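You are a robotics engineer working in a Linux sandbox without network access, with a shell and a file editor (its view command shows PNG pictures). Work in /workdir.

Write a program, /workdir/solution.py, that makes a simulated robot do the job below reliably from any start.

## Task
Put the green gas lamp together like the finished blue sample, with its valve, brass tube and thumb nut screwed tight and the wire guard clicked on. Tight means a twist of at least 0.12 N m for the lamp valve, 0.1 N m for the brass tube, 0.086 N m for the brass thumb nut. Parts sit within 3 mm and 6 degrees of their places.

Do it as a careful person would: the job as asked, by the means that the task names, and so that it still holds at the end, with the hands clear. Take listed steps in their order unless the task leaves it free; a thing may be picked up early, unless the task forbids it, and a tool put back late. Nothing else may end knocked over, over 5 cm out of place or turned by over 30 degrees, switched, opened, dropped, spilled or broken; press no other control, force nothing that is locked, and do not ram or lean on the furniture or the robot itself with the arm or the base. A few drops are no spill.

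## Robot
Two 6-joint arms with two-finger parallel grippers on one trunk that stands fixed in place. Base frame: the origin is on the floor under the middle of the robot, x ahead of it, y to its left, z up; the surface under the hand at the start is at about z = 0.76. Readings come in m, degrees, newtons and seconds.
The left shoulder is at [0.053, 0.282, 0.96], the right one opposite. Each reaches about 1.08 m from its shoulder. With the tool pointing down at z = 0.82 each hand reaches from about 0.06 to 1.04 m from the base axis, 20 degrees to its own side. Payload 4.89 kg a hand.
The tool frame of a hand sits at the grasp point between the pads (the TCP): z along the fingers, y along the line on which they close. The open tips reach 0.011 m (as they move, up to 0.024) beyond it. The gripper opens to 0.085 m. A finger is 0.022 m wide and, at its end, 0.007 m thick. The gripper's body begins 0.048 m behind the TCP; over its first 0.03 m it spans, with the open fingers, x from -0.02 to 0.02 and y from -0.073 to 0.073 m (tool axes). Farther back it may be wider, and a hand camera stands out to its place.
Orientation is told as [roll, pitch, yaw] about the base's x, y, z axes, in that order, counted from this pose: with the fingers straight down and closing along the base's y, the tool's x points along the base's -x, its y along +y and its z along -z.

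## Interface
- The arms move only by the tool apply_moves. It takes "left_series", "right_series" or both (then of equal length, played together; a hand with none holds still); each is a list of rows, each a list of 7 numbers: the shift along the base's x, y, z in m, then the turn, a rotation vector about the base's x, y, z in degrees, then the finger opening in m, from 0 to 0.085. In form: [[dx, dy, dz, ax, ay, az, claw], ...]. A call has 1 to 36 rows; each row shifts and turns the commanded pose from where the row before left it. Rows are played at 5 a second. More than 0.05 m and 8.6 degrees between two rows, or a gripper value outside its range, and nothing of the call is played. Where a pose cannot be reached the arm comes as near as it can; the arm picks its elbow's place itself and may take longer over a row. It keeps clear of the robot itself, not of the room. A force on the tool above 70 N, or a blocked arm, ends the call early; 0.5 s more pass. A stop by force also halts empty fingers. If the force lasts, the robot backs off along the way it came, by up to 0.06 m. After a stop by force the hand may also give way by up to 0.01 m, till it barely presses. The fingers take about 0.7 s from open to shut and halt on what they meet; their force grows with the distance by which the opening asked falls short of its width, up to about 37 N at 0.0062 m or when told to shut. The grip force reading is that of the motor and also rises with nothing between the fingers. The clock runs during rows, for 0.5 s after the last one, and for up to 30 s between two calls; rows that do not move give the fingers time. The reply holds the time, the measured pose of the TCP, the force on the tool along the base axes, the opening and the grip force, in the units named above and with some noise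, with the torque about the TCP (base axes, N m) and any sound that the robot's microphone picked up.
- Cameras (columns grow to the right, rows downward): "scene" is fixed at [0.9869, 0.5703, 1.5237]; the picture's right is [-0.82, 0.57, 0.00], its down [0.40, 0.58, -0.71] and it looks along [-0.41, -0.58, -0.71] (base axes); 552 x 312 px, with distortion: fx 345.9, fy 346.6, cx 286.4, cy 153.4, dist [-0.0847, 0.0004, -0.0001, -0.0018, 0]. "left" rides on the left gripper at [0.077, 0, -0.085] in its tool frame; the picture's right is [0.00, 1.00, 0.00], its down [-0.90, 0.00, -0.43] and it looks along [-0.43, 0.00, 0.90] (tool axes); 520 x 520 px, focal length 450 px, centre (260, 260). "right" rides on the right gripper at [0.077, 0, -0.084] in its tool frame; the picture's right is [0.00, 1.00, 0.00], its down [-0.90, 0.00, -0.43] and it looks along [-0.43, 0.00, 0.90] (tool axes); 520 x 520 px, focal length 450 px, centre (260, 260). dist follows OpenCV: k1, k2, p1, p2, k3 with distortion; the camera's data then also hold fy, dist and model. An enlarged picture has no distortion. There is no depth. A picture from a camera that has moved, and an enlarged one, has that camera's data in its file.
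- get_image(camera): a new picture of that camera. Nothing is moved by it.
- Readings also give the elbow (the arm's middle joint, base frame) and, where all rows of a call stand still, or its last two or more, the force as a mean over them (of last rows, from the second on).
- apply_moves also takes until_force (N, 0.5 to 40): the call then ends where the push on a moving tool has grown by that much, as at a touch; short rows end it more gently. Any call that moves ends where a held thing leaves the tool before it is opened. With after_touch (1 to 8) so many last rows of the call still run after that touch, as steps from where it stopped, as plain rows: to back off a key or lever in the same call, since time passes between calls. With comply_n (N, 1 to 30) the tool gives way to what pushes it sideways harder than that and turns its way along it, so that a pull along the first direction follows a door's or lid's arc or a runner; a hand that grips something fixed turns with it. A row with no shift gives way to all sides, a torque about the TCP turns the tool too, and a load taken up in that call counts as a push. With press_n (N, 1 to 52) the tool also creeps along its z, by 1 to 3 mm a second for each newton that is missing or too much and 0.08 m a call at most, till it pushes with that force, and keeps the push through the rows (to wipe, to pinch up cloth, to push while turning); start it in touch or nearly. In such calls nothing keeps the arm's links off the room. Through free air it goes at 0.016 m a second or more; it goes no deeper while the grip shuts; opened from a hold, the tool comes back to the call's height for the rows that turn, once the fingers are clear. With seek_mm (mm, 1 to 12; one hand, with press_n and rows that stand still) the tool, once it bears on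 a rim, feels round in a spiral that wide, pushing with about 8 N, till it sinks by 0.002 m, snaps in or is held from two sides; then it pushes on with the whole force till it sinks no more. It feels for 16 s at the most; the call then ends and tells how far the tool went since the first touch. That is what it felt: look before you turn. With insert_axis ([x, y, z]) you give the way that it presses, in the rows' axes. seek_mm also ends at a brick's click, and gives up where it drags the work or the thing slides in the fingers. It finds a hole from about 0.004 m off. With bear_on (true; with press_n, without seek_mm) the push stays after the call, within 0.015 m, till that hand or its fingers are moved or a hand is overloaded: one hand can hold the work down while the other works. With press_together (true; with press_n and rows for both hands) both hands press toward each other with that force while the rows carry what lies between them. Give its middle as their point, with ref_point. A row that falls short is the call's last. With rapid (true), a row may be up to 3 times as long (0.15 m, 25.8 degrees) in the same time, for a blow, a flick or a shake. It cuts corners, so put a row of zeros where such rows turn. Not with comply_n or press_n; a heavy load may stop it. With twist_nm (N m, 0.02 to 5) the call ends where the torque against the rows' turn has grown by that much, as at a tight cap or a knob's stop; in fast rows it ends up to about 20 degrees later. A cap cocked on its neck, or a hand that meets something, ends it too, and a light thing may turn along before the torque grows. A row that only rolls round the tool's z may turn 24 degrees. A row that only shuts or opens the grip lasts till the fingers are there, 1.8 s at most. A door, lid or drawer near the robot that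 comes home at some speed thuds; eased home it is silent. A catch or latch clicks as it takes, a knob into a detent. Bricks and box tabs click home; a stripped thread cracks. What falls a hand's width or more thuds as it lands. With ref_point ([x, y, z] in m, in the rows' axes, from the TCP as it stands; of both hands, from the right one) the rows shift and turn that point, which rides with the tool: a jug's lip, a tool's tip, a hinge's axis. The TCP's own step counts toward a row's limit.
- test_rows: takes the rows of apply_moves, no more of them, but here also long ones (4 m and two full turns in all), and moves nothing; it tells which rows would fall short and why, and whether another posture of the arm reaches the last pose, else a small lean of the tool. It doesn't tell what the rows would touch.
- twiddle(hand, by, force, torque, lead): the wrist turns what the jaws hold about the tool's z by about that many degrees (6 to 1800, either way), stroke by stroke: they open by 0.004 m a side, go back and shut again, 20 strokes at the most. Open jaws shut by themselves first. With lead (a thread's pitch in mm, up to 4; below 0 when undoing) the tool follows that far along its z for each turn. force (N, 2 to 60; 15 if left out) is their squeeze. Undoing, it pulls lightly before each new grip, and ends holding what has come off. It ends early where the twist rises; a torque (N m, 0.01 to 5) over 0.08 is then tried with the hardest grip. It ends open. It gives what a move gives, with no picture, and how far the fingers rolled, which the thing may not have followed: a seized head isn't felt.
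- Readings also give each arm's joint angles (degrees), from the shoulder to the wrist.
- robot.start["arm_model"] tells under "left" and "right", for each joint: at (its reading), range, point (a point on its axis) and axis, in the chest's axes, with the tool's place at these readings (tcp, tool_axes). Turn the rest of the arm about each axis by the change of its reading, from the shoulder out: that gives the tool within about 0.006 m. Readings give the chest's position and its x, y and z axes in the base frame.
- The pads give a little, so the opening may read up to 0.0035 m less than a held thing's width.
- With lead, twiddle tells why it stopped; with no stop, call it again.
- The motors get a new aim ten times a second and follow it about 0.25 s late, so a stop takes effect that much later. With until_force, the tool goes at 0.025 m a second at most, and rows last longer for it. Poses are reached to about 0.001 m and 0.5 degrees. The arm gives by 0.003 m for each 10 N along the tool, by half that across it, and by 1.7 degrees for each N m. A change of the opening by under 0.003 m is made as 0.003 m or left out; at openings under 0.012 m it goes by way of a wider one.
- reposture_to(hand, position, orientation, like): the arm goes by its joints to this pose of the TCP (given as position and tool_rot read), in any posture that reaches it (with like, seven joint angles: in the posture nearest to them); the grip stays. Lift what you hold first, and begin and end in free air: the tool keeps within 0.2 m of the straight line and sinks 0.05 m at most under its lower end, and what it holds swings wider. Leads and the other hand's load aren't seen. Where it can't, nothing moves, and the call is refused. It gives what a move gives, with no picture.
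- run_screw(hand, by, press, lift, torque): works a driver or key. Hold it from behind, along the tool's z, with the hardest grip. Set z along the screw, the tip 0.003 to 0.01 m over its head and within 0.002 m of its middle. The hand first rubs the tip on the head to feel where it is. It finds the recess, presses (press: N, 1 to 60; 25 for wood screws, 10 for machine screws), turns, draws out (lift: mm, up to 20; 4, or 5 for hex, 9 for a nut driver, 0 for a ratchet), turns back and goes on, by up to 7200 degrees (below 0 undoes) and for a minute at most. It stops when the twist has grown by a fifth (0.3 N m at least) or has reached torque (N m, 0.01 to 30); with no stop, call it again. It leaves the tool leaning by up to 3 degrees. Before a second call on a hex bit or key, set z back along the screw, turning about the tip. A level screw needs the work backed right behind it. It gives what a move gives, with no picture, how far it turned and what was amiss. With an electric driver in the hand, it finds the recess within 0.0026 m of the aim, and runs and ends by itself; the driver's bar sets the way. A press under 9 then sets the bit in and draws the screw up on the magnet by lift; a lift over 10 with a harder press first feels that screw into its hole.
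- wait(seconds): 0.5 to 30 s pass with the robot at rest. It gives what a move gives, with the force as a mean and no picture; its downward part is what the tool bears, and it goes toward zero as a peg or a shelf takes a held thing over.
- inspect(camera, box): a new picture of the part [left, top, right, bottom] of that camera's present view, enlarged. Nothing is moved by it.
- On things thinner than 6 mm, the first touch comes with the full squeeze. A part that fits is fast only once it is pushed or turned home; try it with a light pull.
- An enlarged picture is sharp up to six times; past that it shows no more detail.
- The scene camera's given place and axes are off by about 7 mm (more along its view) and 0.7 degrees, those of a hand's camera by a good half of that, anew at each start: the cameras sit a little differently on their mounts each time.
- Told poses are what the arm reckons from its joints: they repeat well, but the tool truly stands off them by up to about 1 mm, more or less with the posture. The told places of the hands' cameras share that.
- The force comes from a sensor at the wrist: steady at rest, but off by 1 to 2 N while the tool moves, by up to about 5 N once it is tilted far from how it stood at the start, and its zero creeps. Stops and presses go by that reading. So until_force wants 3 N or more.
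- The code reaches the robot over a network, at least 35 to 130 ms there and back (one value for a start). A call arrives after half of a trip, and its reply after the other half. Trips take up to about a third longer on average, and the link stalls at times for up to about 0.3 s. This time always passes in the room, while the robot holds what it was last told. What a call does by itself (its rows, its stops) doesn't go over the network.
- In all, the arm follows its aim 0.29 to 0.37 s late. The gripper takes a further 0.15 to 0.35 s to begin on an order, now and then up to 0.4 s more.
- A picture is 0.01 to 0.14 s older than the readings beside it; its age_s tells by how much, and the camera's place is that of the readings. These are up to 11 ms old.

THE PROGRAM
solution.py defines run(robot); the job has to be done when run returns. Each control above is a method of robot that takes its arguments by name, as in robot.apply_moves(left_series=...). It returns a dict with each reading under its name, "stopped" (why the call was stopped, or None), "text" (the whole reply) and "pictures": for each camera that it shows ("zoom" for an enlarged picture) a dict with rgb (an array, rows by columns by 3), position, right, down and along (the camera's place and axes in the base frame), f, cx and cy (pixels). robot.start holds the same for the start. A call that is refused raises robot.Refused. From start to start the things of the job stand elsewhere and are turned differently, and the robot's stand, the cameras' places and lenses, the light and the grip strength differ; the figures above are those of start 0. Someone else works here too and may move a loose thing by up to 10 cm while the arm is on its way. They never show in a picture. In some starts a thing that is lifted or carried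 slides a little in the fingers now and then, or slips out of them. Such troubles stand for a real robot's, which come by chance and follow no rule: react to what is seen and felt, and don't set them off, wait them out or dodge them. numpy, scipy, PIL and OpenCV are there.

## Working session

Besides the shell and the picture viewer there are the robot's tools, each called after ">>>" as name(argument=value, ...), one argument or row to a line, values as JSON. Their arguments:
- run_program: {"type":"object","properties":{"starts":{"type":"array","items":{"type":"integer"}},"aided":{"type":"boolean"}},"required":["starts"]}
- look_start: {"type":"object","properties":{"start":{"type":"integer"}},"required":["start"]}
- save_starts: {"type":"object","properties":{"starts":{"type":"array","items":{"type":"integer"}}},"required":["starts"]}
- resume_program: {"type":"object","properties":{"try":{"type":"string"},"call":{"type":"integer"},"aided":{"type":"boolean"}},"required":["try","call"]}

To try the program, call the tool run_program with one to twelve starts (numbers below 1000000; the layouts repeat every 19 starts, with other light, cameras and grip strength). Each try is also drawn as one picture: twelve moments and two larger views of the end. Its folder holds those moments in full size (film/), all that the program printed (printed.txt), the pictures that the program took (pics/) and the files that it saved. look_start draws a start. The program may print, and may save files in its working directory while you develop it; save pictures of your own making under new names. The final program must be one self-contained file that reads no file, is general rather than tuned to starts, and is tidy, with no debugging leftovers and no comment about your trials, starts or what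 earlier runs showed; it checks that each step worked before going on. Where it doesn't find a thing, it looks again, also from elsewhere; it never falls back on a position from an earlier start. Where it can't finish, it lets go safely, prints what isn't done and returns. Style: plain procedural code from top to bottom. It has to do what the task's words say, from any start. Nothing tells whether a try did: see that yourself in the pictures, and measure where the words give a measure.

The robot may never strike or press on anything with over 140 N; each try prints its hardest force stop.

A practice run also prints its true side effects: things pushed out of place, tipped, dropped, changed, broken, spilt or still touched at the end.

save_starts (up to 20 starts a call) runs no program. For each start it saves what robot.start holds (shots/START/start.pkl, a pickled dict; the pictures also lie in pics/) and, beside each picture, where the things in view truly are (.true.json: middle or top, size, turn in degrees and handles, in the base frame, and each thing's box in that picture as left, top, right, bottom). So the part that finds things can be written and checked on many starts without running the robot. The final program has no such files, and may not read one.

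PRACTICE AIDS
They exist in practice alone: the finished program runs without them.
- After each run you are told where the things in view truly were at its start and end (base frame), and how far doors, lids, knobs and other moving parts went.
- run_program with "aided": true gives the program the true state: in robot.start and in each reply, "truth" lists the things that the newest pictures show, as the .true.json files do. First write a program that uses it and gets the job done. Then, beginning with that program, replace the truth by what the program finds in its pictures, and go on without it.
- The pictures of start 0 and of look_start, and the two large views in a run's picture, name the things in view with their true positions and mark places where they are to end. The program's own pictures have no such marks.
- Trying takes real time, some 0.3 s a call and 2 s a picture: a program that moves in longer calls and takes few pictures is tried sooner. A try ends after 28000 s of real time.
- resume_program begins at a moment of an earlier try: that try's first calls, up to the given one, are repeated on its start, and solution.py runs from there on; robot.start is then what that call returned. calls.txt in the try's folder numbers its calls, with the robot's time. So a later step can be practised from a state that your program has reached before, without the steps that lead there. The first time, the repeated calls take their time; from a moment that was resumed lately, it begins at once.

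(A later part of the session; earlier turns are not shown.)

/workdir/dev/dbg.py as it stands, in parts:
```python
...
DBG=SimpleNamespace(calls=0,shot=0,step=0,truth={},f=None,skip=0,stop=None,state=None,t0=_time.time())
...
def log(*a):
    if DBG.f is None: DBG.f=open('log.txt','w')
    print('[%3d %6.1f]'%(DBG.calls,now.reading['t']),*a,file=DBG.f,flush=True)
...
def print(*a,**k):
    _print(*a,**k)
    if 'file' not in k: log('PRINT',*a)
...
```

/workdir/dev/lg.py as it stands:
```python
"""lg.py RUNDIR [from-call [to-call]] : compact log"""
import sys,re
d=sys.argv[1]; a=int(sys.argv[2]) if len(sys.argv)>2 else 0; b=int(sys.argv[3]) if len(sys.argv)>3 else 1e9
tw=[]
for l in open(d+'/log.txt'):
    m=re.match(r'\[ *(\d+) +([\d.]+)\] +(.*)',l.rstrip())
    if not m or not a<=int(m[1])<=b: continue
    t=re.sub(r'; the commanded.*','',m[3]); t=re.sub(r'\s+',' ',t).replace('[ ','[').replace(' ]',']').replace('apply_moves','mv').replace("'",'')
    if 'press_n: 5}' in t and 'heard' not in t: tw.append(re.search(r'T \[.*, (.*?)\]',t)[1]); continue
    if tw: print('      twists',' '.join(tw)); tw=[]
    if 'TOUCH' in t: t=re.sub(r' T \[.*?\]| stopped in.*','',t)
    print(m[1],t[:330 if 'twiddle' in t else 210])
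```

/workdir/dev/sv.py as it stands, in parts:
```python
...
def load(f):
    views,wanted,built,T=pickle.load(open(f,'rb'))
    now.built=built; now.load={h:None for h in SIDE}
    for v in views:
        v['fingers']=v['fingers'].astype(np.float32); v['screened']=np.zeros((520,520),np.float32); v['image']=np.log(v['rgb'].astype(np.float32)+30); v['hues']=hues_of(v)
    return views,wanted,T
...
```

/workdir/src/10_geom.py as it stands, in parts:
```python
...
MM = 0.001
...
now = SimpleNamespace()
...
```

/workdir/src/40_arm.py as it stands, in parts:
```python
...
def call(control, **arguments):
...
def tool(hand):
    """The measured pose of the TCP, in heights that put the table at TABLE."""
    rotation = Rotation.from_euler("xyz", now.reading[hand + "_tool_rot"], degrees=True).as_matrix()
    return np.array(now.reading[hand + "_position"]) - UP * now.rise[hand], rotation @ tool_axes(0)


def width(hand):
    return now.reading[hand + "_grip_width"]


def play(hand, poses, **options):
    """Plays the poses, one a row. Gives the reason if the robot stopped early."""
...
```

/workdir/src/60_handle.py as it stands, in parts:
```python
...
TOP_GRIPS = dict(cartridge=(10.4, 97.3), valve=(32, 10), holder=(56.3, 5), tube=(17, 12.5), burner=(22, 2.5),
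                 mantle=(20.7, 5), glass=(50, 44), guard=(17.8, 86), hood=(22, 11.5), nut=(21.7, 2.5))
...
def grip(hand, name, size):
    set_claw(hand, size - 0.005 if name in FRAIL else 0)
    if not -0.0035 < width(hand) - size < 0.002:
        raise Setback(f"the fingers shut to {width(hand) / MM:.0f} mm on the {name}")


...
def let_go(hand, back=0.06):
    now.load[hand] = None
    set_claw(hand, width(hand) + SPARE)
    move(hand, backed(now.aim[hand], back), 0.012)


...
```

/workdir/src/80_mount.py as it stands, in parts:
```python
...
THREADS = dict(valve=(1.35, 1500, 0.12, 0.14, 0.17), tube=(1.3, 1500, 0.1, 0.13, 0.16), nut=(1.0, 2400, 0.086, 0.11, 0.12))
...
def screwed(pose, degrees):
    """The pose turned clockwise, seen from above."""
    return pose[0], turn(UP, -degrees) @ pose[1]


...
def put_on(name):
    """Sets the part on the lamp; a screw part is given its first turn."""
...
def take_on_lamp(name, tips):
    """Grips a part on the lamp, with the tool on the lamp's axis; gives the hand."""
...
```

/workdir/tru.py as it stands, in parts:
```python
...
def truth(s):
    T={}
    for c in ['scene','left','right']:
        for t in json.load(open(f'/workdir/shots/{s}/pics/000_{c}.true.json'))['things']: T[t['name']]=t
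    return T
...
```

```bash
cd /workdir && python3 dev/lg.py runs/027_start35 115 214 | cut -c1-230
```

```text
116 o028 fit glass [0.8853 -0.1699 0.7603] d [-0.14 0.14 0.34] [0. 0. 0.] m 0.69 true [0.885, -0.17, 0.799] tilt 0
116 pick left cartridge [0.818 0.007 0.76] tilt 0 head 112 lean 0
119 o029 fit nipple [0.8175 0.0061 0.7601] d [-0.11 0.2 0.13] [0. 0. 0.] m 0.88
121 feel False left [0.25 -0.25 0.24]
122 o030 fit nipple [0.8169 0.0064 0.7601] d [-0.13 0.03 0.14] [0.1 0.3 0.] m 0.99
124 pick -> w 10.6
124 set_down [0.76 0. 0.76] tilt 0 head 112
126 mv l {until_force: 4} [0.7598, 0.0, 0.8822] yaw -15.1 F [-0.9, -0.2, -4.7] w 0.0106
126 feel True left [-0.5 -0.14 11.9]
129 o031 fit nipple [0.7593 0.0002 0.7601] d [0.04 0.02 0.13] [0. 0. 0.] m 0.90
129 STEP 6 make_room (valve,) real 472
129 STEP 7 make_room (holder,) real 472
129 STEP 8 make_room (tube,) real 472
129 STEP 9 make_room (burner,) real 472
129 STEP 10 make_room (mantle,) real 472
129 STEP 11 make_room (glass,) real 472
129 STEP 12 make_room (guard,) real 472
129 STEP 13 make_room (hood,) real 472
129 STEP 14 make_room (nut,) real 472
129 STEP 15 mount (valve,) real 472
129 put_on valve
129 pick right valve [0.783 -0.15 0.776] tilt 90 head 76 lean 30
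133 o032 fit valve [0.7842 -0.1489 0.776] d [-0.29 -0.03 0.11] [-0.5 -3.6 -1.7] m 0.82 true [0.784, -0.127, 0.774] tilt 90
133 o033 fit valve [0.7932 -0.1167 0.7758] d [0.29 0.34 -0.01] [0.9 4.3 0.6] m 0.40 true [0.784, -0.127, 0.774] tilt 90
135 mv r {until_force: 5} [0.7841, -0.1231, 0.7907] yaw 71.9 F [0.1, -1.4, 3.1] w 0.0597
135 feel True left [0.64 1.37 4.14]
135 PRINT Setback: the fingers met something on their way to the valve.
135 empty_hands
145 table [0.635 1.155 -0.665 0.345] sample [892 -339] | cartridge [759 1] | hood [863 206] err 1 | valve [789 -130] L err 6 | mantle [731 -156] err 2 | holder [705 -441] err 1 | nut [684 -195] err 1 | tube [740 -3
145 put_on valve
145 pick right valve [0.784 -0.15 0.776] tilt 90 head 75 lean 30
149 o034 fit valve [0.7839 -0.1488 0.776] d [0.12 -0.1 0.11] [-0.6 -3. -1.4] m 0.83 true [0.784, -0.127, 0.774] tilt 90
149 o035 fit valve [0.7928 -0.1167 0.7757] d [0.3 0.36 -0.17] [0.9 3.6 0.5] m 0.40 true [0.784, -0.127, 0.774] tilt 90
151 feel False left [0.62 0.06 1.48]
152 o036 fit valve [0.7839 -0.1489 0.7758] d [-0.02 -0.05 -0.] [0.1 -0. -0.] m 0.89 true [0.784, -0.127, 0.774] tilt 90
154 pick -> w 45.2
154 set_down [0.705 -0.26 0.76] tilt 0 head 120
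157 o037 check_hold valve True m [0.76 0.77 0.76 0.77] moved [0.3 -0.1 -0.1] rot [0.9 -0.2 0.1] held [14.1 -6.9 22.1] fit [0.7052 -0.2609 0.7947] true [0.702, -0.255, 0.816] tilt 1
159 mv r {until_force: 4} [0.692, -0.2625, 0.7837] yaw 37.2 F [-0.5, -3.5, 0.9] w 0.0452
159 feel True left [0.59 -0.14 12.41]
162 o038 fit valve [0.7121 -0.2553 0.7606] d [-2.28 -1.62 0.61] [-0. 0. 5.2] m 0.37 true [0.703, -0.254, 0.781] tilt 0
162 PRINT Setback: the valve doesnt show where it was.
162 empty_hands
172 table [0.64 1.155 -0.62 0.35] sample [893 -338] | cartridge [758 0] | hood [862 206] err 1 | valve [706 -259] err 6 | holder [705 -440] err 0 | mantle [730 -158] err 1 | tube [740 -324] L err 2 | nut [685 -195]
172 put_on valve
172 pick right valve [0.706 -0.259 0.76] tilt 0 head 119 lean 0
176 o039 fit valve [0.7057 -0.2599 0.7604] d [0.07 -0.02 0.42] [0. 0. 0.8] m 0.71 true [0.703, -0.254, 0.781] tilt 0
178 feel False left [-0.33 0.25 -0.28]
179 o040 fit neck [0.7057 -0.2597 0.7607] d [0.08 -0.03 0.75] [0.3 0.2 0.] m 0.85
181 pick -> w 32.0
184 o041 fit nipple [0.7598 0.0007 0.7604] d [0.05 -0.1 0.4] [-0. 0. 0.] m 0.87
185 o042 check_hold valve True m [0.67 0.67 0.68 0.58] moved [-0.2 -0.1 -0.6] rot [-0. -0.2 0.2] held [0.1 -0.1 32.9] fit [0.759 0.0549 0.8789] true [0.759, 0.061, 0.9] tilt 0
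187 mv r {until_force: 4} [0.7596, 0.0007, 0.8934] yaw 90.0 F [0.1, 0.0, 0.8] w 0.032
187 feel True left [-0.12 -0.12 8.04]
      twists 0.04
189 mv r {press_n: 1} [0.7598, 0.0005, 0.8931] yaw 0.0 F [-0.3, -0.4, 0.6] T [0.06, -0.04, -0.01] w 0.032
192 o043 fit neck [0.7596 0.0003 0.8605] d [-0.28 -0.39 -0.01] [0. -0.1 -0.] m 0.86
192 tighten valve cartridge -97.0 valve 90.0
194 o044 fit neck [0.7594 0.0008 0.8603] d [0.06 -0.04 -0.23] [0. 0. 0.] m 0.74
196 feel False left [-0.14 -0.3 0.2]
198 twiddle r {by: 1500, force: 15, torque: 0.14, lead: 1.35} [0.7598, -0.0004, 0.9144] yaw 28.7 F [0.0, -0.5, 0.2] T [0.04, -0.07, 0.01] w 0.0076 fingers rolled: 962.0 / strokes: 7 / stopped: the grip shut on nothing
199 wait 0.02 0.01
200 PRINT Setback: the fingers shut to 8 mm on the valve.
200 empty_hands
211 table [0.635 1.155 -0.715 0.35] sample [894 -339] | cartridge [762 1] | valve [762 1] err 6 | hood [863 206] err 1 | holder [705 -440] err 0 | mantle [730 -157] err 1 | nut [685 -194] err 1 | tube [741 -323] L 
211 tighten valve cartridge -97.0 valve -177.0
213 o045 fit neck [0.7606 0.0002 0.8562] d [0.03 -0.06 0.21] [0. -0. 0.] m 0.68
```

```bash
cd /workdir
mkdir -p exp && cat > exp/a.py <<'E'
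def yaws(hand):
    now.robot.get_image(camera=hand)
    return ' '.join('%s %s'%(n,DBG.truth[n]['yaw']) for n in now.built if n in DBG.truth)
def mount(name):
    hand=take_on_lamp('valve',0.0265)
    log('start',yaws(hand))
    for k,d in enumerate([-4]*10+[4]*16+[-3]*3+[3]*4):
        play(hand,[screwed(now.aim[hand],d)]*2)
        t0=now.reading[hand+'_torque'][2]
        r=call('wait',seconds=0.5)
        log('turn',d,'yaw',r[hand+'_tool_rot'][2],'T',t0,r[hand+'_torque'][2],'Fz',r[hand+'_ft_force'][2],yaws(hand))
    let_go(hand); log('end',yaws(hand))
    raise SystemExit
E
python3 dev/build.py resume runs/027_start32 16 extra=exp/a.py; ls runs/027_start32 | head -30; python3 -c "
import json,glob
f=sorted(glob.glob('shots/5/pics/*scene*.true.json'))[0]; print(open(f).read()[:1500])"
```

```text
resume at call 232
1727 lines
calls.txt
film
film.png
log.txt
o001_holder.jpg
o002_holder.jpg
o003_holder.jpg
o004_holder.jpg
o005_holder.jpg
o006_holder.jpg
o007_holder.jpg
o008_holder.jpg
o009_holder.jpg
o010_holder.jpg
o011_holder.jpg
o012_holder.jpg
o013_holder.jpg
o014_holder.jpg
o015_holder.jpg
o016_holder.jpg
o017_holder.jpg
o018_holder.jpg
o019_holder.jpg
o020_holder.jpg
o021_tube.jpg
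o022_tube.jpg
o023_tube.jpg
o024_tube.jpg
o025_tube.jpg
o026_nipple.jpg
{"time_s": 0.0, "things": [{"name": "green gas cartridge", "centre": [0.755, -0.02, 0.811], "size": [0.16, 0.146, 0.103], "yaw": -90.0, "tilt": 0, "foot_top_z": [0.76, 0.863], "box": [259, 174, 322, 239]}, {"name": "glass holder", "centre": [0.647, 0.115, 0.767], "size": [0.065, 0.065, 0.015], "yaw": -92.0, "tilt": 0, "foot_top_z": [0.76, 0.775], "box": [329, 167, 354, 189]}, {"name": "clay burner", "centre": [0.628, -0.325, 0.77], "size": [0.022, 0.022, 0.021], "yaw": 167.0, "tilt": 0, "foot_top_z": [0.76, 0.781], "box": [171, 162, 181, 171]}, {"name": "gas mantle", "centre": [0.627, -0.092, 0.776], "size": [0.021, 0.021, 0.033], "yaw": 33.0, "tilt": 0, "foot_top_z": [0.76, 0.793], "box": [260, 161, 268, 173]}, {"name": "lamp glass", "centre": [0.719, 0.254, 0.799], "size": [0.05, 0.05, 0.078], "yaw": 81.0, "tilt": 0, "foot_top_z": [0.76, 0.838], "box": [388, 176, 417, 211]}, {"name": "green lamp hood", "centre": [0.75, 0.149, 0.771], "size": [0.076, 0.076, 0.021], "yaw": 1.0, "tilt": 0, "foot_top_z": [0.76, 0.781], "box": [343, 199, 374, 227]}, {"name": "lamp valve", "centre": [0.631, 0.023, 0.774], "size": [0.032, 0.045, 0.043], "yaw": 64.0, "tilt": 90, "foot_top_z": [0.754, 0.795], "box": [298, 159, 317, 176]}, {"name": "brass tube", "centre": [0.757, -0.164, 0.768], "size": [0.017, 0.017, 0.035], "yaw": 51.0, "tilt": 90, "foot_top_z": [0.76, 0.777], "box": [223, 204, 236, 215]}, {"name": "wire guard", "centre": [0.873, 0.192, 0.786], "size": [0.064, 0.064, 0.114], "yaw":
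```

>>> resume_program(
  try="027_start32",
  call=232,
  aided=true,
)

```text
start 32: the program crashed; ended at 747 s after 0 calls; force stops 0; side effects: none; picture: runs/028_start32/film.png
truly, at the start (base frame, m): green gas cartridge middle [0.795, -0.004, 0.811], turned -82.0 degrees; glass holder middle [0.615, 0.111, 0.767], turned -109.0 degrees; clay burner middle [0.743, -0.151, 0.77], turned -50.0 degrees; gas mantle middle [0.679, -0.104, 0.776], turned 153.0 degrees; lamp glass middle [0.866, 0.142, 0.799], turned -79.0 degrees; green lamp hood middle [0.757, 0.168, 0.771], turned -86.0 degrees; lamp valve middle [0.674, -0.385, 0.774], turned -60.0 degrees; brass tube middle [0.652, 0.009, 0.768], turned -164.0 degrees; wire guard middle [0.658, 0.289, 0.786], turned -107.0 degrees; brass thumb nut middle [0.645, -0.158, 0.766], turned -163.0 degrees; finished blue gas lamp middle [0.86, -0.29, 0.887], turned -90.0 degrees; dial middle [0.92, 0.32, 0.808], turned to 0.0 degrees (shut 0.0, open 355.0); kitchen timer middle [0.92, 0.32, 0.777], turned -110.0 degrees
truly, at the end (base frame, m): green gas cartridge middle [0.774, 0.001, 0.811], turned -85.0 degrees; glass holder middle [0.615, 0.111, 0.767], turned -109.0 degrees; clay burner middle [0.743, -0.151, 0.77], turned -50.0 degrees; gas mantle middle [0.679, -0.104, 0.776], turned 153.0 degrees; lamp glass middle [0.866, 0.142, 0.799], turned -79.0 degrees; green lamp hood middle [0.757, 0.168, 0.771], turned -86.0 degrees; lamp valve middle [0.756, -0.006, 0.878], turned -28.0 degrees; brass tube middle [0.69, -0.23, 0.777], turned 60.0 degrees; wire guard middle [0.658, 0.289, 0.786], turned -107.0 degrees; brass thumb nut middle [0.645, -0.158, 0.766], turned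 -163.0 degrees; marmalade jar middle [1.03, -0.05, 0.822], turned -90.0 degrees; finished blue gas lamp middle [0.86, -0.29, 0.887], turned -90.0 degrees; salt shaker middle [1.04, -0.17, 0.804], turned 90.0 degrees; butter dish lid middle [1.06, 0.17, 0.804], turned 100.0 degrees; pepper mill middle [1.02, -0.25, 0.85], turned 90.0 degrees; dial middle [0.92, 0.32, 0.808], turned to 0.0 degrees (shut 0.0, open 355.0)
truly, parts that move: dial turns from 0 (shut) to 355 (open) degrees: 0 at the start, 0 to 0 on the way, 0 at the end
Traceback (most recent call last):
  File "solution.py", line 1711, in run
    try: _run(Proxy(robot))
         ~~~~^^^^^^^^^^^^^^
  File "solution.py", line 1597, in run
    begin(robot)
    ~~~~~^^^^^^^
  File "solution.py", line 1591, in begin
    picture = robot.start["pictures"][hand]
              ~~~~~~~~~~~~~~~~~~~~~~~^^^^^^
KeyError: 'left'
```

```bash
cd /workdir && cat >> dev/dbg.py <<'E'
_begin=begin
def begin(robot):
    if not DBG.skip: return _begin(robot)
    now.robot=robot; now.__dict__.update(pickle.loads(base64.b64decode(DBG.state))); now.reading=robot.r.wait(seconds=0.5)
E
python3 dev/build.py resume runs/027_start32 16 extra=exp/a.py
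```

```text
resume at call 232
1731 lines
```

>>> resume_program(
  try="027_start32",
  call=232,
  aided=true,
)

```text
start 32: the program ran to its end; ended at 839 s after 109 calls; force stops 0; side effects: none; picture: runs/029_start32/film.png
truly, at the start (base frame, m): green gas cartridge middle [0.795, -0.004, 0.811], turned -82.0 degrees; glass holder middle [0.615, 0.111, 0.767], turned -109.0 degrees; clay burner middle [0.743, -0.151, 0.77], turned -50.0 degrees; gas mantle middle [0.679, -0.104, 0.776], turned 153.0 degrees; lamp glass middle [0.866, 0.142, 0.799], turned -79.0 degrees; green lamp hood middle [0.757, 0.168, 0.771], turned -86.0 degrees; lamp valve middle [0.674, -0.385, 0.774], turned -60.0 degrees; brass tube middle [0.652, 0.009, 0.768], turned -164.0 degrees; wire guard middle [0.658, 0.289, 0.786], turned -107.0 degrees; brass thumb nut middle [0.645, -0.158, 0.766], turned -163.0 degrees; finished blue gas lamp middle [0.86, -0.29, 0.887], turned -90.0 degrees; dial middle [0.92, 0.32, 0.808], turned to 0.0 degrees (shut 0.0, open 355.0); kitchen timer middle [0.92, 0.32, 0.777], turned -110.0 degrees
truly, at the end (base frame, m): green gas cartridge middle [0.775, -0.003, 0.811], turned -100.0 degrees; glass holder middle [0.615, 0.111, 0.767], turned -109.0 degrees; clay burner middle [0.743, -0.151, 0.77], turned -50.0 degrees; gas mantle middle [0.679, -0.104, 0.776], turned 153.0 degrees; lamp glass middle [0.866, 0.142, 0.799], turned -79.0 degrees; green lamp hood middle [0.757, 0.168, 0.771], turned -86.0 degrees; lamp valve middle [0.755, -0.004, 0.878], turned -53.0 degrees; brass tube middle [0.69, -0.23, 0.777], turned 60.0 degrees; wire guard middle [0.658, 0.289, 0.786], turned -107.0 degrees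; brass thumb nut middle [0.645, -0.158, 0.766], turned -163.0 degrees; marmalade jar middle [1.03, -0.05, 0.822], turned -90.0 degrees; finished blue gas lamp middle [0.86, -0.29, 0.887], turned -90.0 degrees; salt shaker middle [1.04, -0.17, 0.804], turned 90.0 degrees; butter dish lid middle [1.06, 0.17, 0.804], turned 100.0 degrees; pepper mill middle [1.02, -0.25, 0.85], turned 90.0 degrees; dial middle [0.92, 0.32, 0.808], turned to 0.0 degrees (shut 0.0, open 355.0)
truly, parts that move: dial turns from 0 (shut) to 355 (open) degrees: 0 at the start, 0 to 0 on the way, 0 at the end
```

```bash
cd /workdir; python3 dev/lg.py $(ls -d runs/* | tail -1) | cut -c1-200
```

```text
232 STEP 16 mount (holder,) real 1
234 o001 fit neck [0.759 -0.0007 0.8561] d [-0.16 0. 0.07] [0. -0. 0.] m 0.60
236 feel False left [0.19 -0.42 0.1]
238 start cartridge -85.0 valve -28.0
240 wait -0.15 0.0
241 turn -4 yaw 43.4 T -0.16 -0.15 Fz 0.0 cartridge -85.0 valve -25.0
243 wait -0.1 0.0
244 turn -4 yaw 47.6 T -0.11 -0.1 Fz -0.1 cartridge -85.0 valve -21.0
246 wait -0.08 0.0
247 turn -4 yaw 51.8 T -0.09 -0.08 Fz -0.2 cartridge -85.0 valve -16.0
249 wait -0.04 0.0
250 turn -4 yaw 55.9 T -0.06 -0.04 Fz -0.2 cartridge -85.0 valve -12.0
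252 wait -0.01 0.0
253 turn -4 yaw 59.8 T -0.02 -0.01 Fz -0.2 cartridge -85.0 valve -8.0
255 wait -0.02 0.0
256 turn -4 yaw 63.9 T -0.02 -0.02 Fz -0.4 cartridge -85.0 valve -4.0
258 wait -0.03 0.0
259 turn -4 yaw 67.8 T -0.02 -0.03 Fz -0.3 cartridge -85.0 valve 0.0
261 wait -0.02 0.0
262 turn -4 yaw 72.0 T -0.03 -0.02 Fz -0.2 cartridge -85.0 valve 4.0
264 wait 0.0 0.0
265 turn -4 yaw 76.1 T -0.01 0.0 Fz -0.4 cartridge -85.0 valve 8.0
267 wait -0.02 0.0
268 turn -4 yaw 79.8 T -0.01 -0.02 Fz -0.4 cartridge -85.0 valve 12.0
270 wait 0.02 0.0
271 turn 4 yaw 76.0 T 0.03 0.02 Fz -0.6 cartridge -85.0 valve 8.0
273 wait 0.02 0.0
274 turn 4 yaw 72.0 T 0.03 0.02 Fz -0.3 cartridge -85.0 valve 4.0
276 wait 0.02 0.0
277 turn 4 yaw 68.3 T 0.03 0.02 Fz -0.3 cartridge -85.0 valve 0.0
279 wait 0.01 0.0
280 turn 4 yaw 64.3 T 0.02 0.01 Fz -0.3 cartridge -85.0 valve -4.0
282 wait 0.03 0.0
283 turn 4 yaw 59.9 T 0.04 0.03 Fz -0.2 cartridge -85.0 valve -8.0
285 wait 0.05 0.01
286 turn 4 yaw 56.0 T 0.05 0.05 Fz -0.1 cartridge -85.0 valve -12.0
288 wait 0.09 0.0
289 turn 4 yaw 52.0 T 0.1 0.09 Fz -0.5 cartridge -85.0 valve -16.0
291 wait 0.12 0.0
292 turn 4 yaw 48.3 T 0.12 0.12 Fz -0.4 cartridge -85.0 valve -20.0
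294 wait 0.15 0.0
295 turn 4 yaw 44.4 T 0.16 0.15 Fz -0.5 cartridge -85.0 valve -24.0
297 wait 0.19 0.0
298 turn 4 yaw 40.4 T 0.2 0.19 Fz -0.5 cartridge -85.0 valve -28.0
300 wait 0.22 0.0
301 turn 4 yaw 36.1 T 0.22 0.22 Fz -0.8 cartridge -85.0 valve -32.0
303 wait 0.23 0.0
304 turn 4 yaw 32.2 T 0.22 0.23 Fz -0.6 cartridge -85.0 valve -36.0
306 wait 0.2 0.0
307 turn 4 yaw 28.3 T 0.27 0.2 Fz -0.6 cartridge -87.0 valve -40.0
309 wait 0.12 0.0
310 turn 4 yaw 24.0 T 0.15 0.12 Fz -0.1 cartridge -91.0 valve -43.0
312 wait 0.21 0.0
313 turn 4 yaw 20.3 T 0.24 0.21 Fz -0.5 cartridge -94.0 valve -46.0
315 wait 0.22 0.0
316 turn 4 yaw 16.5 T 0.21 0.22 Fz -0.6 cartridge -97.0 valve -50.0
318 wait -0.22 0.0
319 turn -3 yaw 18.4 T -0.22 -0.22 Fz -0.5 cartridge -97.0 valve -48.0
321 wait -0.22 0.0
322 turn -3 yaw 21.7 T -0.21 -0.22 Fz -0.7 cartridge -97.0 valve -45.0
324 wait -0.18 0.0
325 turn -3 yaw 24.5 T -0.2 -0.18 Fz -0.6 cartridge -97.0 valve -42.0
327 wait 0.22 0.0
328 turn 3 yaw 22.4 T 0.21 0.22 Fz -0.5 cartridge -97.0 valve -44.0
330 wait 0.2 0.0
331 turn 3 yaw 19.2 T 0.22 0.2 Fz -0.6 cartridge -97.0 valve -47.0
333 wait 0.2 0.0
334 turn 3 yaw 16.5 T 0.23 0.2 Fz -0.4 cartridge -97.0 valve -50.0
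336 wait 0.27 0.0
337 turn 3 yaw 13.3 T 0.24 0.27 Fz -0.3 cartridge -100.0 valve -53.0
340 end cartridge -100.0 valve -53.0
340 END real 132
```

```bash
cd /workdir
cat > exp/b.py <<'E'
def yaws():
    now.robot.get_image(camera='scene')
    return ' '.join('%s %s'%(n[:3],DBG.truth[n]['yaw']) for n in ['cartridge','valve','holder','tube','guard','hood','nut'] if n in DBG.truth)
_call=call
def call(control,**a):
    r=_call(control,**a)
    if getattr(DBG,'watch',0): log('   after',control,'yaw',r['left_tool_rot'][2],r['right_tool_rot'][2],'T',r['left_torque'][2],r['right_torque'][2],'|',yaws())
    return r
def mount(name):
    put_on(name)
    lead, most, asked, first, last = THREADS[name]
    hand = take_on_lamp(name, TOP_GRIPS[name][1] * MM)
    DBG.watch=1; call('wait',seconds=.5)
    for k in range(12):
        reading = call("twiddle", hand=hand, by=400 if k<4 else 100, force=15, torque=first, lead=lead)
        now.aim[hand], now.claw[hand] = tool(hand), width(hand)
        if reading['stopped']: break
    for k in range(2):
        reading = call("twiddle", hand=hand, by=100, force=15, torque=first, lead=lead)
        now.aim[hand], now.claw[hand] = tool(hand), width(hand)
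    grip(hand, name, TOP_GRIPS[name][0] * MM)
    for d in [3]*14:
        play(hand,[screwed(now.aim[hand],d)]*3)
    let_go(hand)
    raise SystemExit
E
python3 dev/build.py resume runs/027_start32 23 extra=exp/b.py
```

```text
resume at call 391
1743 lines
```

```bash
cd /workdir && ls -d runs/* | tail -3 && tail -25 solution.py | cut -c1-160
```

```text
runs/027_start35
runs/028_start32
runs/029_start32
def yaws():
    now.robot.get_image(camera='scene')
    return ' '.join('%s %s'%(n[:3],DBG.truth[n]['yaw']) for n in ['cartridge','valve','holder','tube','guard','hood','nut'] if n in DBG.truth)
_call=call
def call(control,**a):
    r=_call(control,**a)
    if getattr(DBG,'watch',0): log('   after',control,'yaw',r['left_tool_rot'][2],r['right_tool_rot'][2],'T',r['left_torque'][2],r['right_torque'][2],'|',yaws()
    return r
def mount(name):
    put_on(name)
    lead, most, asked, first, last = THREADS[name]
    hand = take_on_lamp(name, TOP_GRIPS[name][1] * MM)
    DBG.watch=1; call('wait',seconds=.5)
    for k in range(12):
        reading = call("twiddle", hand=hand, by=400 if k<4 else 100, force=15, torque=first, lead=lead)
        now.aim[hand], now.claw[hand] = tool(hand), width(hand)
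        if reading['stopped']: break
    for k in range(2):
        reading = call("twiddle", hand=hand, by=100, force=15, torque=first, lead=lead)
        now.aim[hand], now.claw[hand] = tool(hand), width(hand)
    grip(hand, name, TOP_GRIPS[name][0] * MM)
    for d in [3]*14:
        play(hand,[screwed(now.aim[hand],d)]*3)
    let_go(hand)
    raise SystemExit
```

>>> resume_program(
  try="027_start32",
  call=391,
  aided=true,
)

```text
start 32: the program ran to its end; ended at 1454 s after 79 calls; force stops 0; side effects: none; picture: runs/030_start32/film.png
truly, at the start (base frame, m): green gas cartridge middle [0.795, -0.004, 0.811], turned -82.0 degrees; glass holder middle [0.615, 0.111, 0.767], turned -109.0 degrees; clay burner middle [0.743, -0.151, 0.77], turned -50.0 degrees; gas mantle middle [0.679, -0.104, 0.776], turned 153.0 degrees; lamp glass middle [0.866, 0.142, 0.799], turned -79.0 degrees; green lamp hood middle [0.757, 0.168, 0.771], turned -86.0 degrees; lamp valve middle [0.674, -0.385, 0.774], turned -60.0 degrees; brass tube middle [0.652, 0.009, 0.768], turned -164.0 degrees; wire guard middle [0.658, 0.289, 0.786], turned -107.0 degrees; brass thumb nut middle [0.645, -0.158, 0.766], turned -163.0 degrees; finished blue gas lamp middle [0.86, -0.29, 0.887], turned -90.0 degrees; dial middle [0.92, 0.32, 0.808], turned to 0.0 degrees (shut 0.0, open 355.0); kitchen timer middle [0.92, 0.32, 0.777], turned -110.0 degrees
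truly, at the end (base frame, m): green gas cartridge middle [0.775, 0.001, 0.811], turned -87.0 degrees; glass holder middle [0.76, 0.0, 0.898], turned -77.0 degrees; clay burner middle [0.76, 0.0, 0.93], turned -113.0 degrees; gas mantle middle [0.76, 0.0, 0.946], turned 86.0 degrees; lamp glass middle [0.76, 0.0, 0.932], turned -7.0 degrees; green lamp hood middle [0.76, -0.001, 0.991], turned -10.0 degrees; lamp valve middle [0.756, -0.005, 0.878], turned -39.0 degrees; brass tube middle [0.76, 0.0, 0.911], turned 74.0 degrees; wire guard middle [0.76, 0.0, 0.95], turned 93.0 degrees; brass thumb nut middle [0.76, 0.0, 1.008], turned 152.0 degrees; marmalade jar middle [1.03, -0.05, 0.822], turned -90.0 degrees; finished blue gas lamp middle [0.86, -0.29, 0.887], turned -90.0 degrees; salt shaker middle [1.04, -0.17, 0.804], turned 90.0 degrees; pepper mill middle [1.02, -0.25, 0.85], turned 90.0 degrees; butter dish lid middle [1.06, 0.17, 0.804], turned 100.0 degrees
truly, parts that move: dial turns from 0 (shut) to 355 (open) degrees: 0 at the start, 0 to 0 on the way, 0 at the end
```

```bash
cd /workdir; python3 dev/lg.py $(ls -d runs/* | tail -1) | cut -c1-260
```

```text
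391 STEP 23 mount (nut,) real 460
391 put_on nut
391 pick right nut [0.645 -0.158 0.76] tilt 0 head 0 lean 0
395 o001 fit nut [0.6453 -0.1577 0.7604] d [-0.13 0.12 0.34] [-0. 0. -0.] m 0.85 true [0.645, -0.158, 0.766] tilt 0
397 feel False left [0.05 -0.18 -0.3]
398 o002 fit nut [0.6449 -0.1576 0.7606] d [-0.31 0.16 0.6] [-0.2 0.5 0.] m 0.91 true [0.645, -0.158, 0.766] tilt 0
400 pick -> w 22.0
402 o003 fit stud [0.759 -0.0001 1.002] d [-0.06 -0.15 0.01] [0. 0. 0.] m 0.62
403 o004 check_hold nut True m [0.8 0.78 0.79 0.8] moved [-0.2 0.2 0.] rot [0.1 0.5 0.] held [-0.1 0.2 26.5] fit [0.7318 0.0462 1.022] true [0.732, 0.046, 1.028] tilt 0
405 mv r {until_force: 4} [0.7594, 0.0002, 1.033] yaw 119.8 F [-0.9, 0.7, 0.6] w 0.022
405 feel True left [0.12 0.3 8.29]
      twists 0.01
407 mv r {press_n: 1} [0.7593, -0.0003, 1.0328] yaw 30.2 F [-1.2, 1.9, -1.2] T [-0.05, 0.0, -0.02] w 0.022
410 o005 fit nut [0.7585 0.0002 1.0074] d [-0.42 0.35 0.87] [-0.4 0.7 0.] m 0.94 true [0.759, 0.0, 1.013] tilt 0
412 o006 fit nut [0.7591 0.0005 1.007] d [-0. 0.07 0.46] [0. 0. 0.] m 0.81 true [0.759, 0.0, 1.013] tilt 0
414 feel False left [0.2 -0.47 0.21]
416 wait 0.01 0.0
417 after wait yaw 0.2 -50.1 T 0.01 0.0 | car -86.0 val -39.0 hol -75.0 tub 76.0 gua 95.0 hoo -7.0 nut -148.0
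418 twiddle r {by: 400, force: 15, torque: 0.11, lead: 1.0} [0.7588, 0.0006, 1.032] yaw -89.6 F [0.5, -0.4, 0.5] T [0.06, 0.07, -0.01] w 0.0325 fingers rolled: 400.0 / strokes: 3
419 after twiddle yaw 0.2 -89.6 T 0.01 -0.01 | car -86.0 val -39.0 hol -75.0 tub 76.0 gua 95.0 hoo -7.0 nut 173.0
420 twiddle r {by: 400, force: 15, torque: 0.11, lead: 1.0} [0.7588, 0.0004, 1.0316] yaw -129.6 F [0.0, -0.1, -0.6] T [0.03, -0.01, -0.01] w 0.0325 fingers rolled: 400.0 / strokes: 3
421 after twiddle yaw 0.2 -129.6 T 0.0 -0.01 | car -86.0 val -39.0 hol -75.0 tub 76.0 gua 95.0 hoo -7.0 nut 133.0
422 twiddle r {by: 400, force: 15, torque: 0.11, lead: 1.0} [0.7589, 0.0004, 1.0299] yaw 10.5 F [0.9, 0.1, -0.6] T [0.0, 0.11, -0.02] w 0.0325 fingers rolled: 400.0 / strokes: 4
423 after twiddle yaw 0.2 10.5 T 0.01 -0.02 | car -86.0 val -39.0 hol -75.0 tub 76.0 gua 95.0 hoo -7.0 nut 92.0
424 twiddle r {by: 400, force: 15, torque: 0.11, lead: 1.0} [0.7586, 0.0004, 1.0288] yaw -29.5 F [-0.2, 0.9, -0.1] T [-0.12, -0.04, -0.01] w 0.0325 fingers rolled: 400.0 / strokes: 4
425 after twiddle yaw 0.2 -29.5 T 0.0 -0.01 | car -86.0 val -39.0 hol -75.0 tub 76.0 gua 95.0 hoo -7.0 nut 50.0
426 twiddle r {by: 100, force: 15, torque: 0.11, lead: 1.0} [0.7587, 0.0005, 1.0286] yaw -129.3 F [0.0, 0.6, 0.0] T [-0.07, 0.0, -0.01] w 0.0325 fingers rolled: 100.0 / strokes: 2
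427 after twiddle yaw 0.2 -129.3 T 0.01 -0.01 | car -86.0 val -39.0 hol -75.0 tub 76.0 gua 95.0 hoo -7.0 nut -51.0
428 twiddle r {by: 100, force: 15, torque: 0.11, lead: 1.0} [0.7587, 0.0005, 1.0287] yaw -109.4 F [0.4, 0.3, 0.0] T [-0.02, 0.05, 0.0] w 0.0328 fingers rolled: 100.0 / strokes: 2
429 after twiddle yaw 0.2 -109.4 T 0.0 0.0 | car -86.0 val -39.0 hol -75.0 tub 76.0 gua 95.0 hoo -7.0 nut -150.0
430 twiddle r {by: 100, force: 15, torque: 0.11, lead: 1.0} [0.7585, 0.0007, 1.0287] yaw -35.1 F [0.8, 1.0, -0.1] T [-0.13, 0.11, -0.01] w 0.0331 fingers rolled: 38.0 / strokes: 2 / stopped: the twist at the wrist rose to the torque asked for
431 after twiddle yaw 0.2 -35.1 T 0.01 -0.01 | car -86.0 val -37.0 hol -73.0 tub 78.0 gua 97.0 hoo -5.0 nut 163.0
432 twiddle r {by: 100, force: 15, torque: 0.11, lead: 1.0} [0.7585, 0.0007, 1.0288] yaw -35.8 F [1.4, 0.2, -0.6] T [0.0, 0.18, -0.01] w 0.0319 fingers rolled: 0.0 / strokes: 2 / stopped: the twist at the wrist rose to the torque asked for
433 after twiddle yaw 0.2 -35.8 T 0.0 -0.01 | car -86.0 val -35.0 hol -71.0 tub 80.0 gua 99.0 hoo -3.0 nut 165.0
434 twiddle r {by: 100, force: 15, torque: 0.11, lead: 1.0} [0.7585, 0.0007, 1.0289] yaw -35.9 F [-0.1, 0.4, -0.4] T [-0.04, -0.03, 0.0] w 0.0319 fingers rolled: 0.0 / strokes: 2 / stopped: the twist at the wrist rose to the torque asked for
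435 after twiddle yaw 0.2 -35.9 T 0.0 0.0 | car -86.0 val -36.0 hol -73.0 tub 78.0 gua 97.0 hoo -4.0 nut 164.0
437 after mv yaw 0.2 -35.9 T 0.01 0.0 | car -86.0 val -36.0 hol -73.0 tub 78.0 gua 97.0 hoo -4.0 nut 164.0
439 after mv yaw 0.2 -38.6 T 0.0 0.19 | car -86.0 val -39.0 hol -75.0 tub 76.0 gua 95.0 hoo -7.0 nut 161.0
441 after mv yaw 0.2 -41.8 T 0.01 0.21 | car -86.0 val -39.0 hol -75.0 tub 76.0 gua 95.0 hoo -7.0 nut 161.0
443 after mv yaw 0.2 -44.5 T 0.01 0.24 | car -86.0 val -39.0 hol -75.0 tub 76.0 gua 94.0 hoo -7.0 nut 160.0
445 after mv yaw 0.2 -47.7 T 0.01 0.25 | car -86.0 val -39.0 hol -75.0 tub 76.0 gua 94.0 hoo -7.0 nut 159.0
447 after mv yaw 0.2 -50.6 T 0.01 0.18 | car -86.0 val -39.0 hol -76.0 tub 75.0 gua 94.0 hoo -8.0 nut 158.0
449 after mv yaw 0.2 -53.5 T 0.01 0.27 | car -86.0 val -39.0 hol -76.0 tub 75.0 gua 94.0 hoo -8.0 nut 158.0
451 after mv yaw 0.2 -56.6 T 0.0 0.29 | car -86.0 val -39.0 hol -76.0 tub 75.0 gua 94.0 hoo -8.0 nut 157.0
453 after mv yaw 0.2 -59.6 T 0.01 0.33 | car -86.0 val -39.0 hol -76.0 tub 75.0 gua 94.0 hoo -8.0 nut 155.0
455 after mv yaw 0.2 -62.6 T 0.01 0.33 | car -86.0 val -39.0 hol -76.0 tub 75.0 gua 94.0 hoo -8.0 nut 154.0
457 after mv yaw 0.2 -65.6 T 0.0 0.31 | car -86.0 val -39.0 hol -76.0 tub 75.0 gua 93.0 hoo -9.0 nut 154.0
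459 after mv yaw 0.2 -68.9 T 0.01 0.26 | car -87.0 val -39.0 hol -77.0 tub 74.0 gua 93.0 hoo -9.0 nut 153.0
461 after mv yaw 0.2 -71.6 T 0.0 0.23 | car -87.0 val -39.0 hol -77.0 tub 74.0 gua 93.0 hoo -9.0 nut 153.0
463 after mv yaw 0.2 -74.9 T 0.0 0.19 | car -87.0 val -39.0 hol -77.0 tub 74.0 gua 93.0 hoo -10.0 nut 153.0
465 after mv yaw 0.2 -77.7 T 0.0 0.11 | car -87.0 val -39.0 hol -77.0 tub 74.0 gua 92.0 hoo -10.0 nut 152.0
467 after mv yaw 0.2 -78.2 T 0.01 -0.01 | car -87.0 val -39.0 hol -77.0 tub 74.0 gua 93.0 hoo -10.0 nut 152.0
469 after mv yaw 0.2 -78.2 T 0.01 -0.02 | car -87.0 val -39.0 hol -77.0 tub 74.0 gua 93.0 hoo -10.0 nut 152.0
469 END real 1030
```

```bash
cd /workdir
grep -h "fingers rolled" runs/02[5-7]*/log.txt | grep -o "lead.: [0-9.]*\|fingers rolled: [0-9.]*" | paste - - | sort | uniq -c | awk '{printf "%s:%s ", $3,$6}'; echo; cat dev/ed.py; python3 - <<'E'
import pickle
s=pickle.load(open('shots/0/start.pkl','rb'))
print([j['range'] for j in s['arm_model']['left']['joints']] if 'joints' in s['arm_model']['left'] else s['arm_model']['left'])
E
```

```text
1.0:1150.0 1.0:662.0 1.0:663.0 1.0:665.0 1.0:666.0 1.0:667.0 1.0:842.0 1.0:845.0 1.0:847.0 1.0:980.0 1.0:990.0 1.3:952.0 1.3:955.0 1.3:957.0 1.3:961.0 1.3:971.0 1.3:975.0 1.3:982.0 1.3:983.0 1.3:993.0 1.35:0.0 1.35:456.0 1.35:520.0 1.35:945.0 1.35:955.0 1.35:962.0 1.35:966.0 1.35:970.0 1.35:971.0 1.35:977.0 
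def sub(p,a,b,n=1):
    p='/workdir/'+p; s=open(p).read(); assert s.count(a)>=1,(p,a)
    if n==1: assert s.count(a)==1,(p,a,s.count(a))
    open(p,'w').write(s.replace(a,b))
def cut(p,a,b,new):
    p='/workdir/'+p; s=open(p).read(); i=s.index(a); j=s.index(b,i) if b else len(s); open(p,'w').write(s[:i]+new+s[j:])
{'at': [3.07, 8.47, 0.0, 86.0, 94.5, 89.99, 3.07], 'range': [[-170.0, 170.0], [-95.0, 112.0], [0.0, 0.0], [2.0, 164.0], [-66.0, 273.0], [-170.0, 170.0], [-175.0, 175.0]], 'point': [[0.06, 0.42, 0.0], [0.0526, 0.2822, 0.0], [0.0526, 0.2822, 0.0], [0.1222, 0.4097, 0.4204], [0.5124, 0.3887, 0.3898], [0.5056, 0.2619, 0.3898], [0.6055, 0.2565, 0.2899]], 'axis': [[0.0, 0.0, -1.0], [0.0535, 0.9986, 0.0], [0.0, 0.0, 0.0], [0.0535, 0.9986, 0.0], [-0.0535, -0.9986, 0.0], [0.9986, -0.0535, 0.0005], [-0.0005, 0.0003, 1.0]], 'slides': [False, False, False, False, False, False, False], 'tcp': [0.6056, 0.2565, 0.1478], 'tool_axes': [[-1.0, -0.0001, -0.0005], [-0.0001, 1.0, -0.0003], [0.0005, -0.0003, -1.0]]}
```

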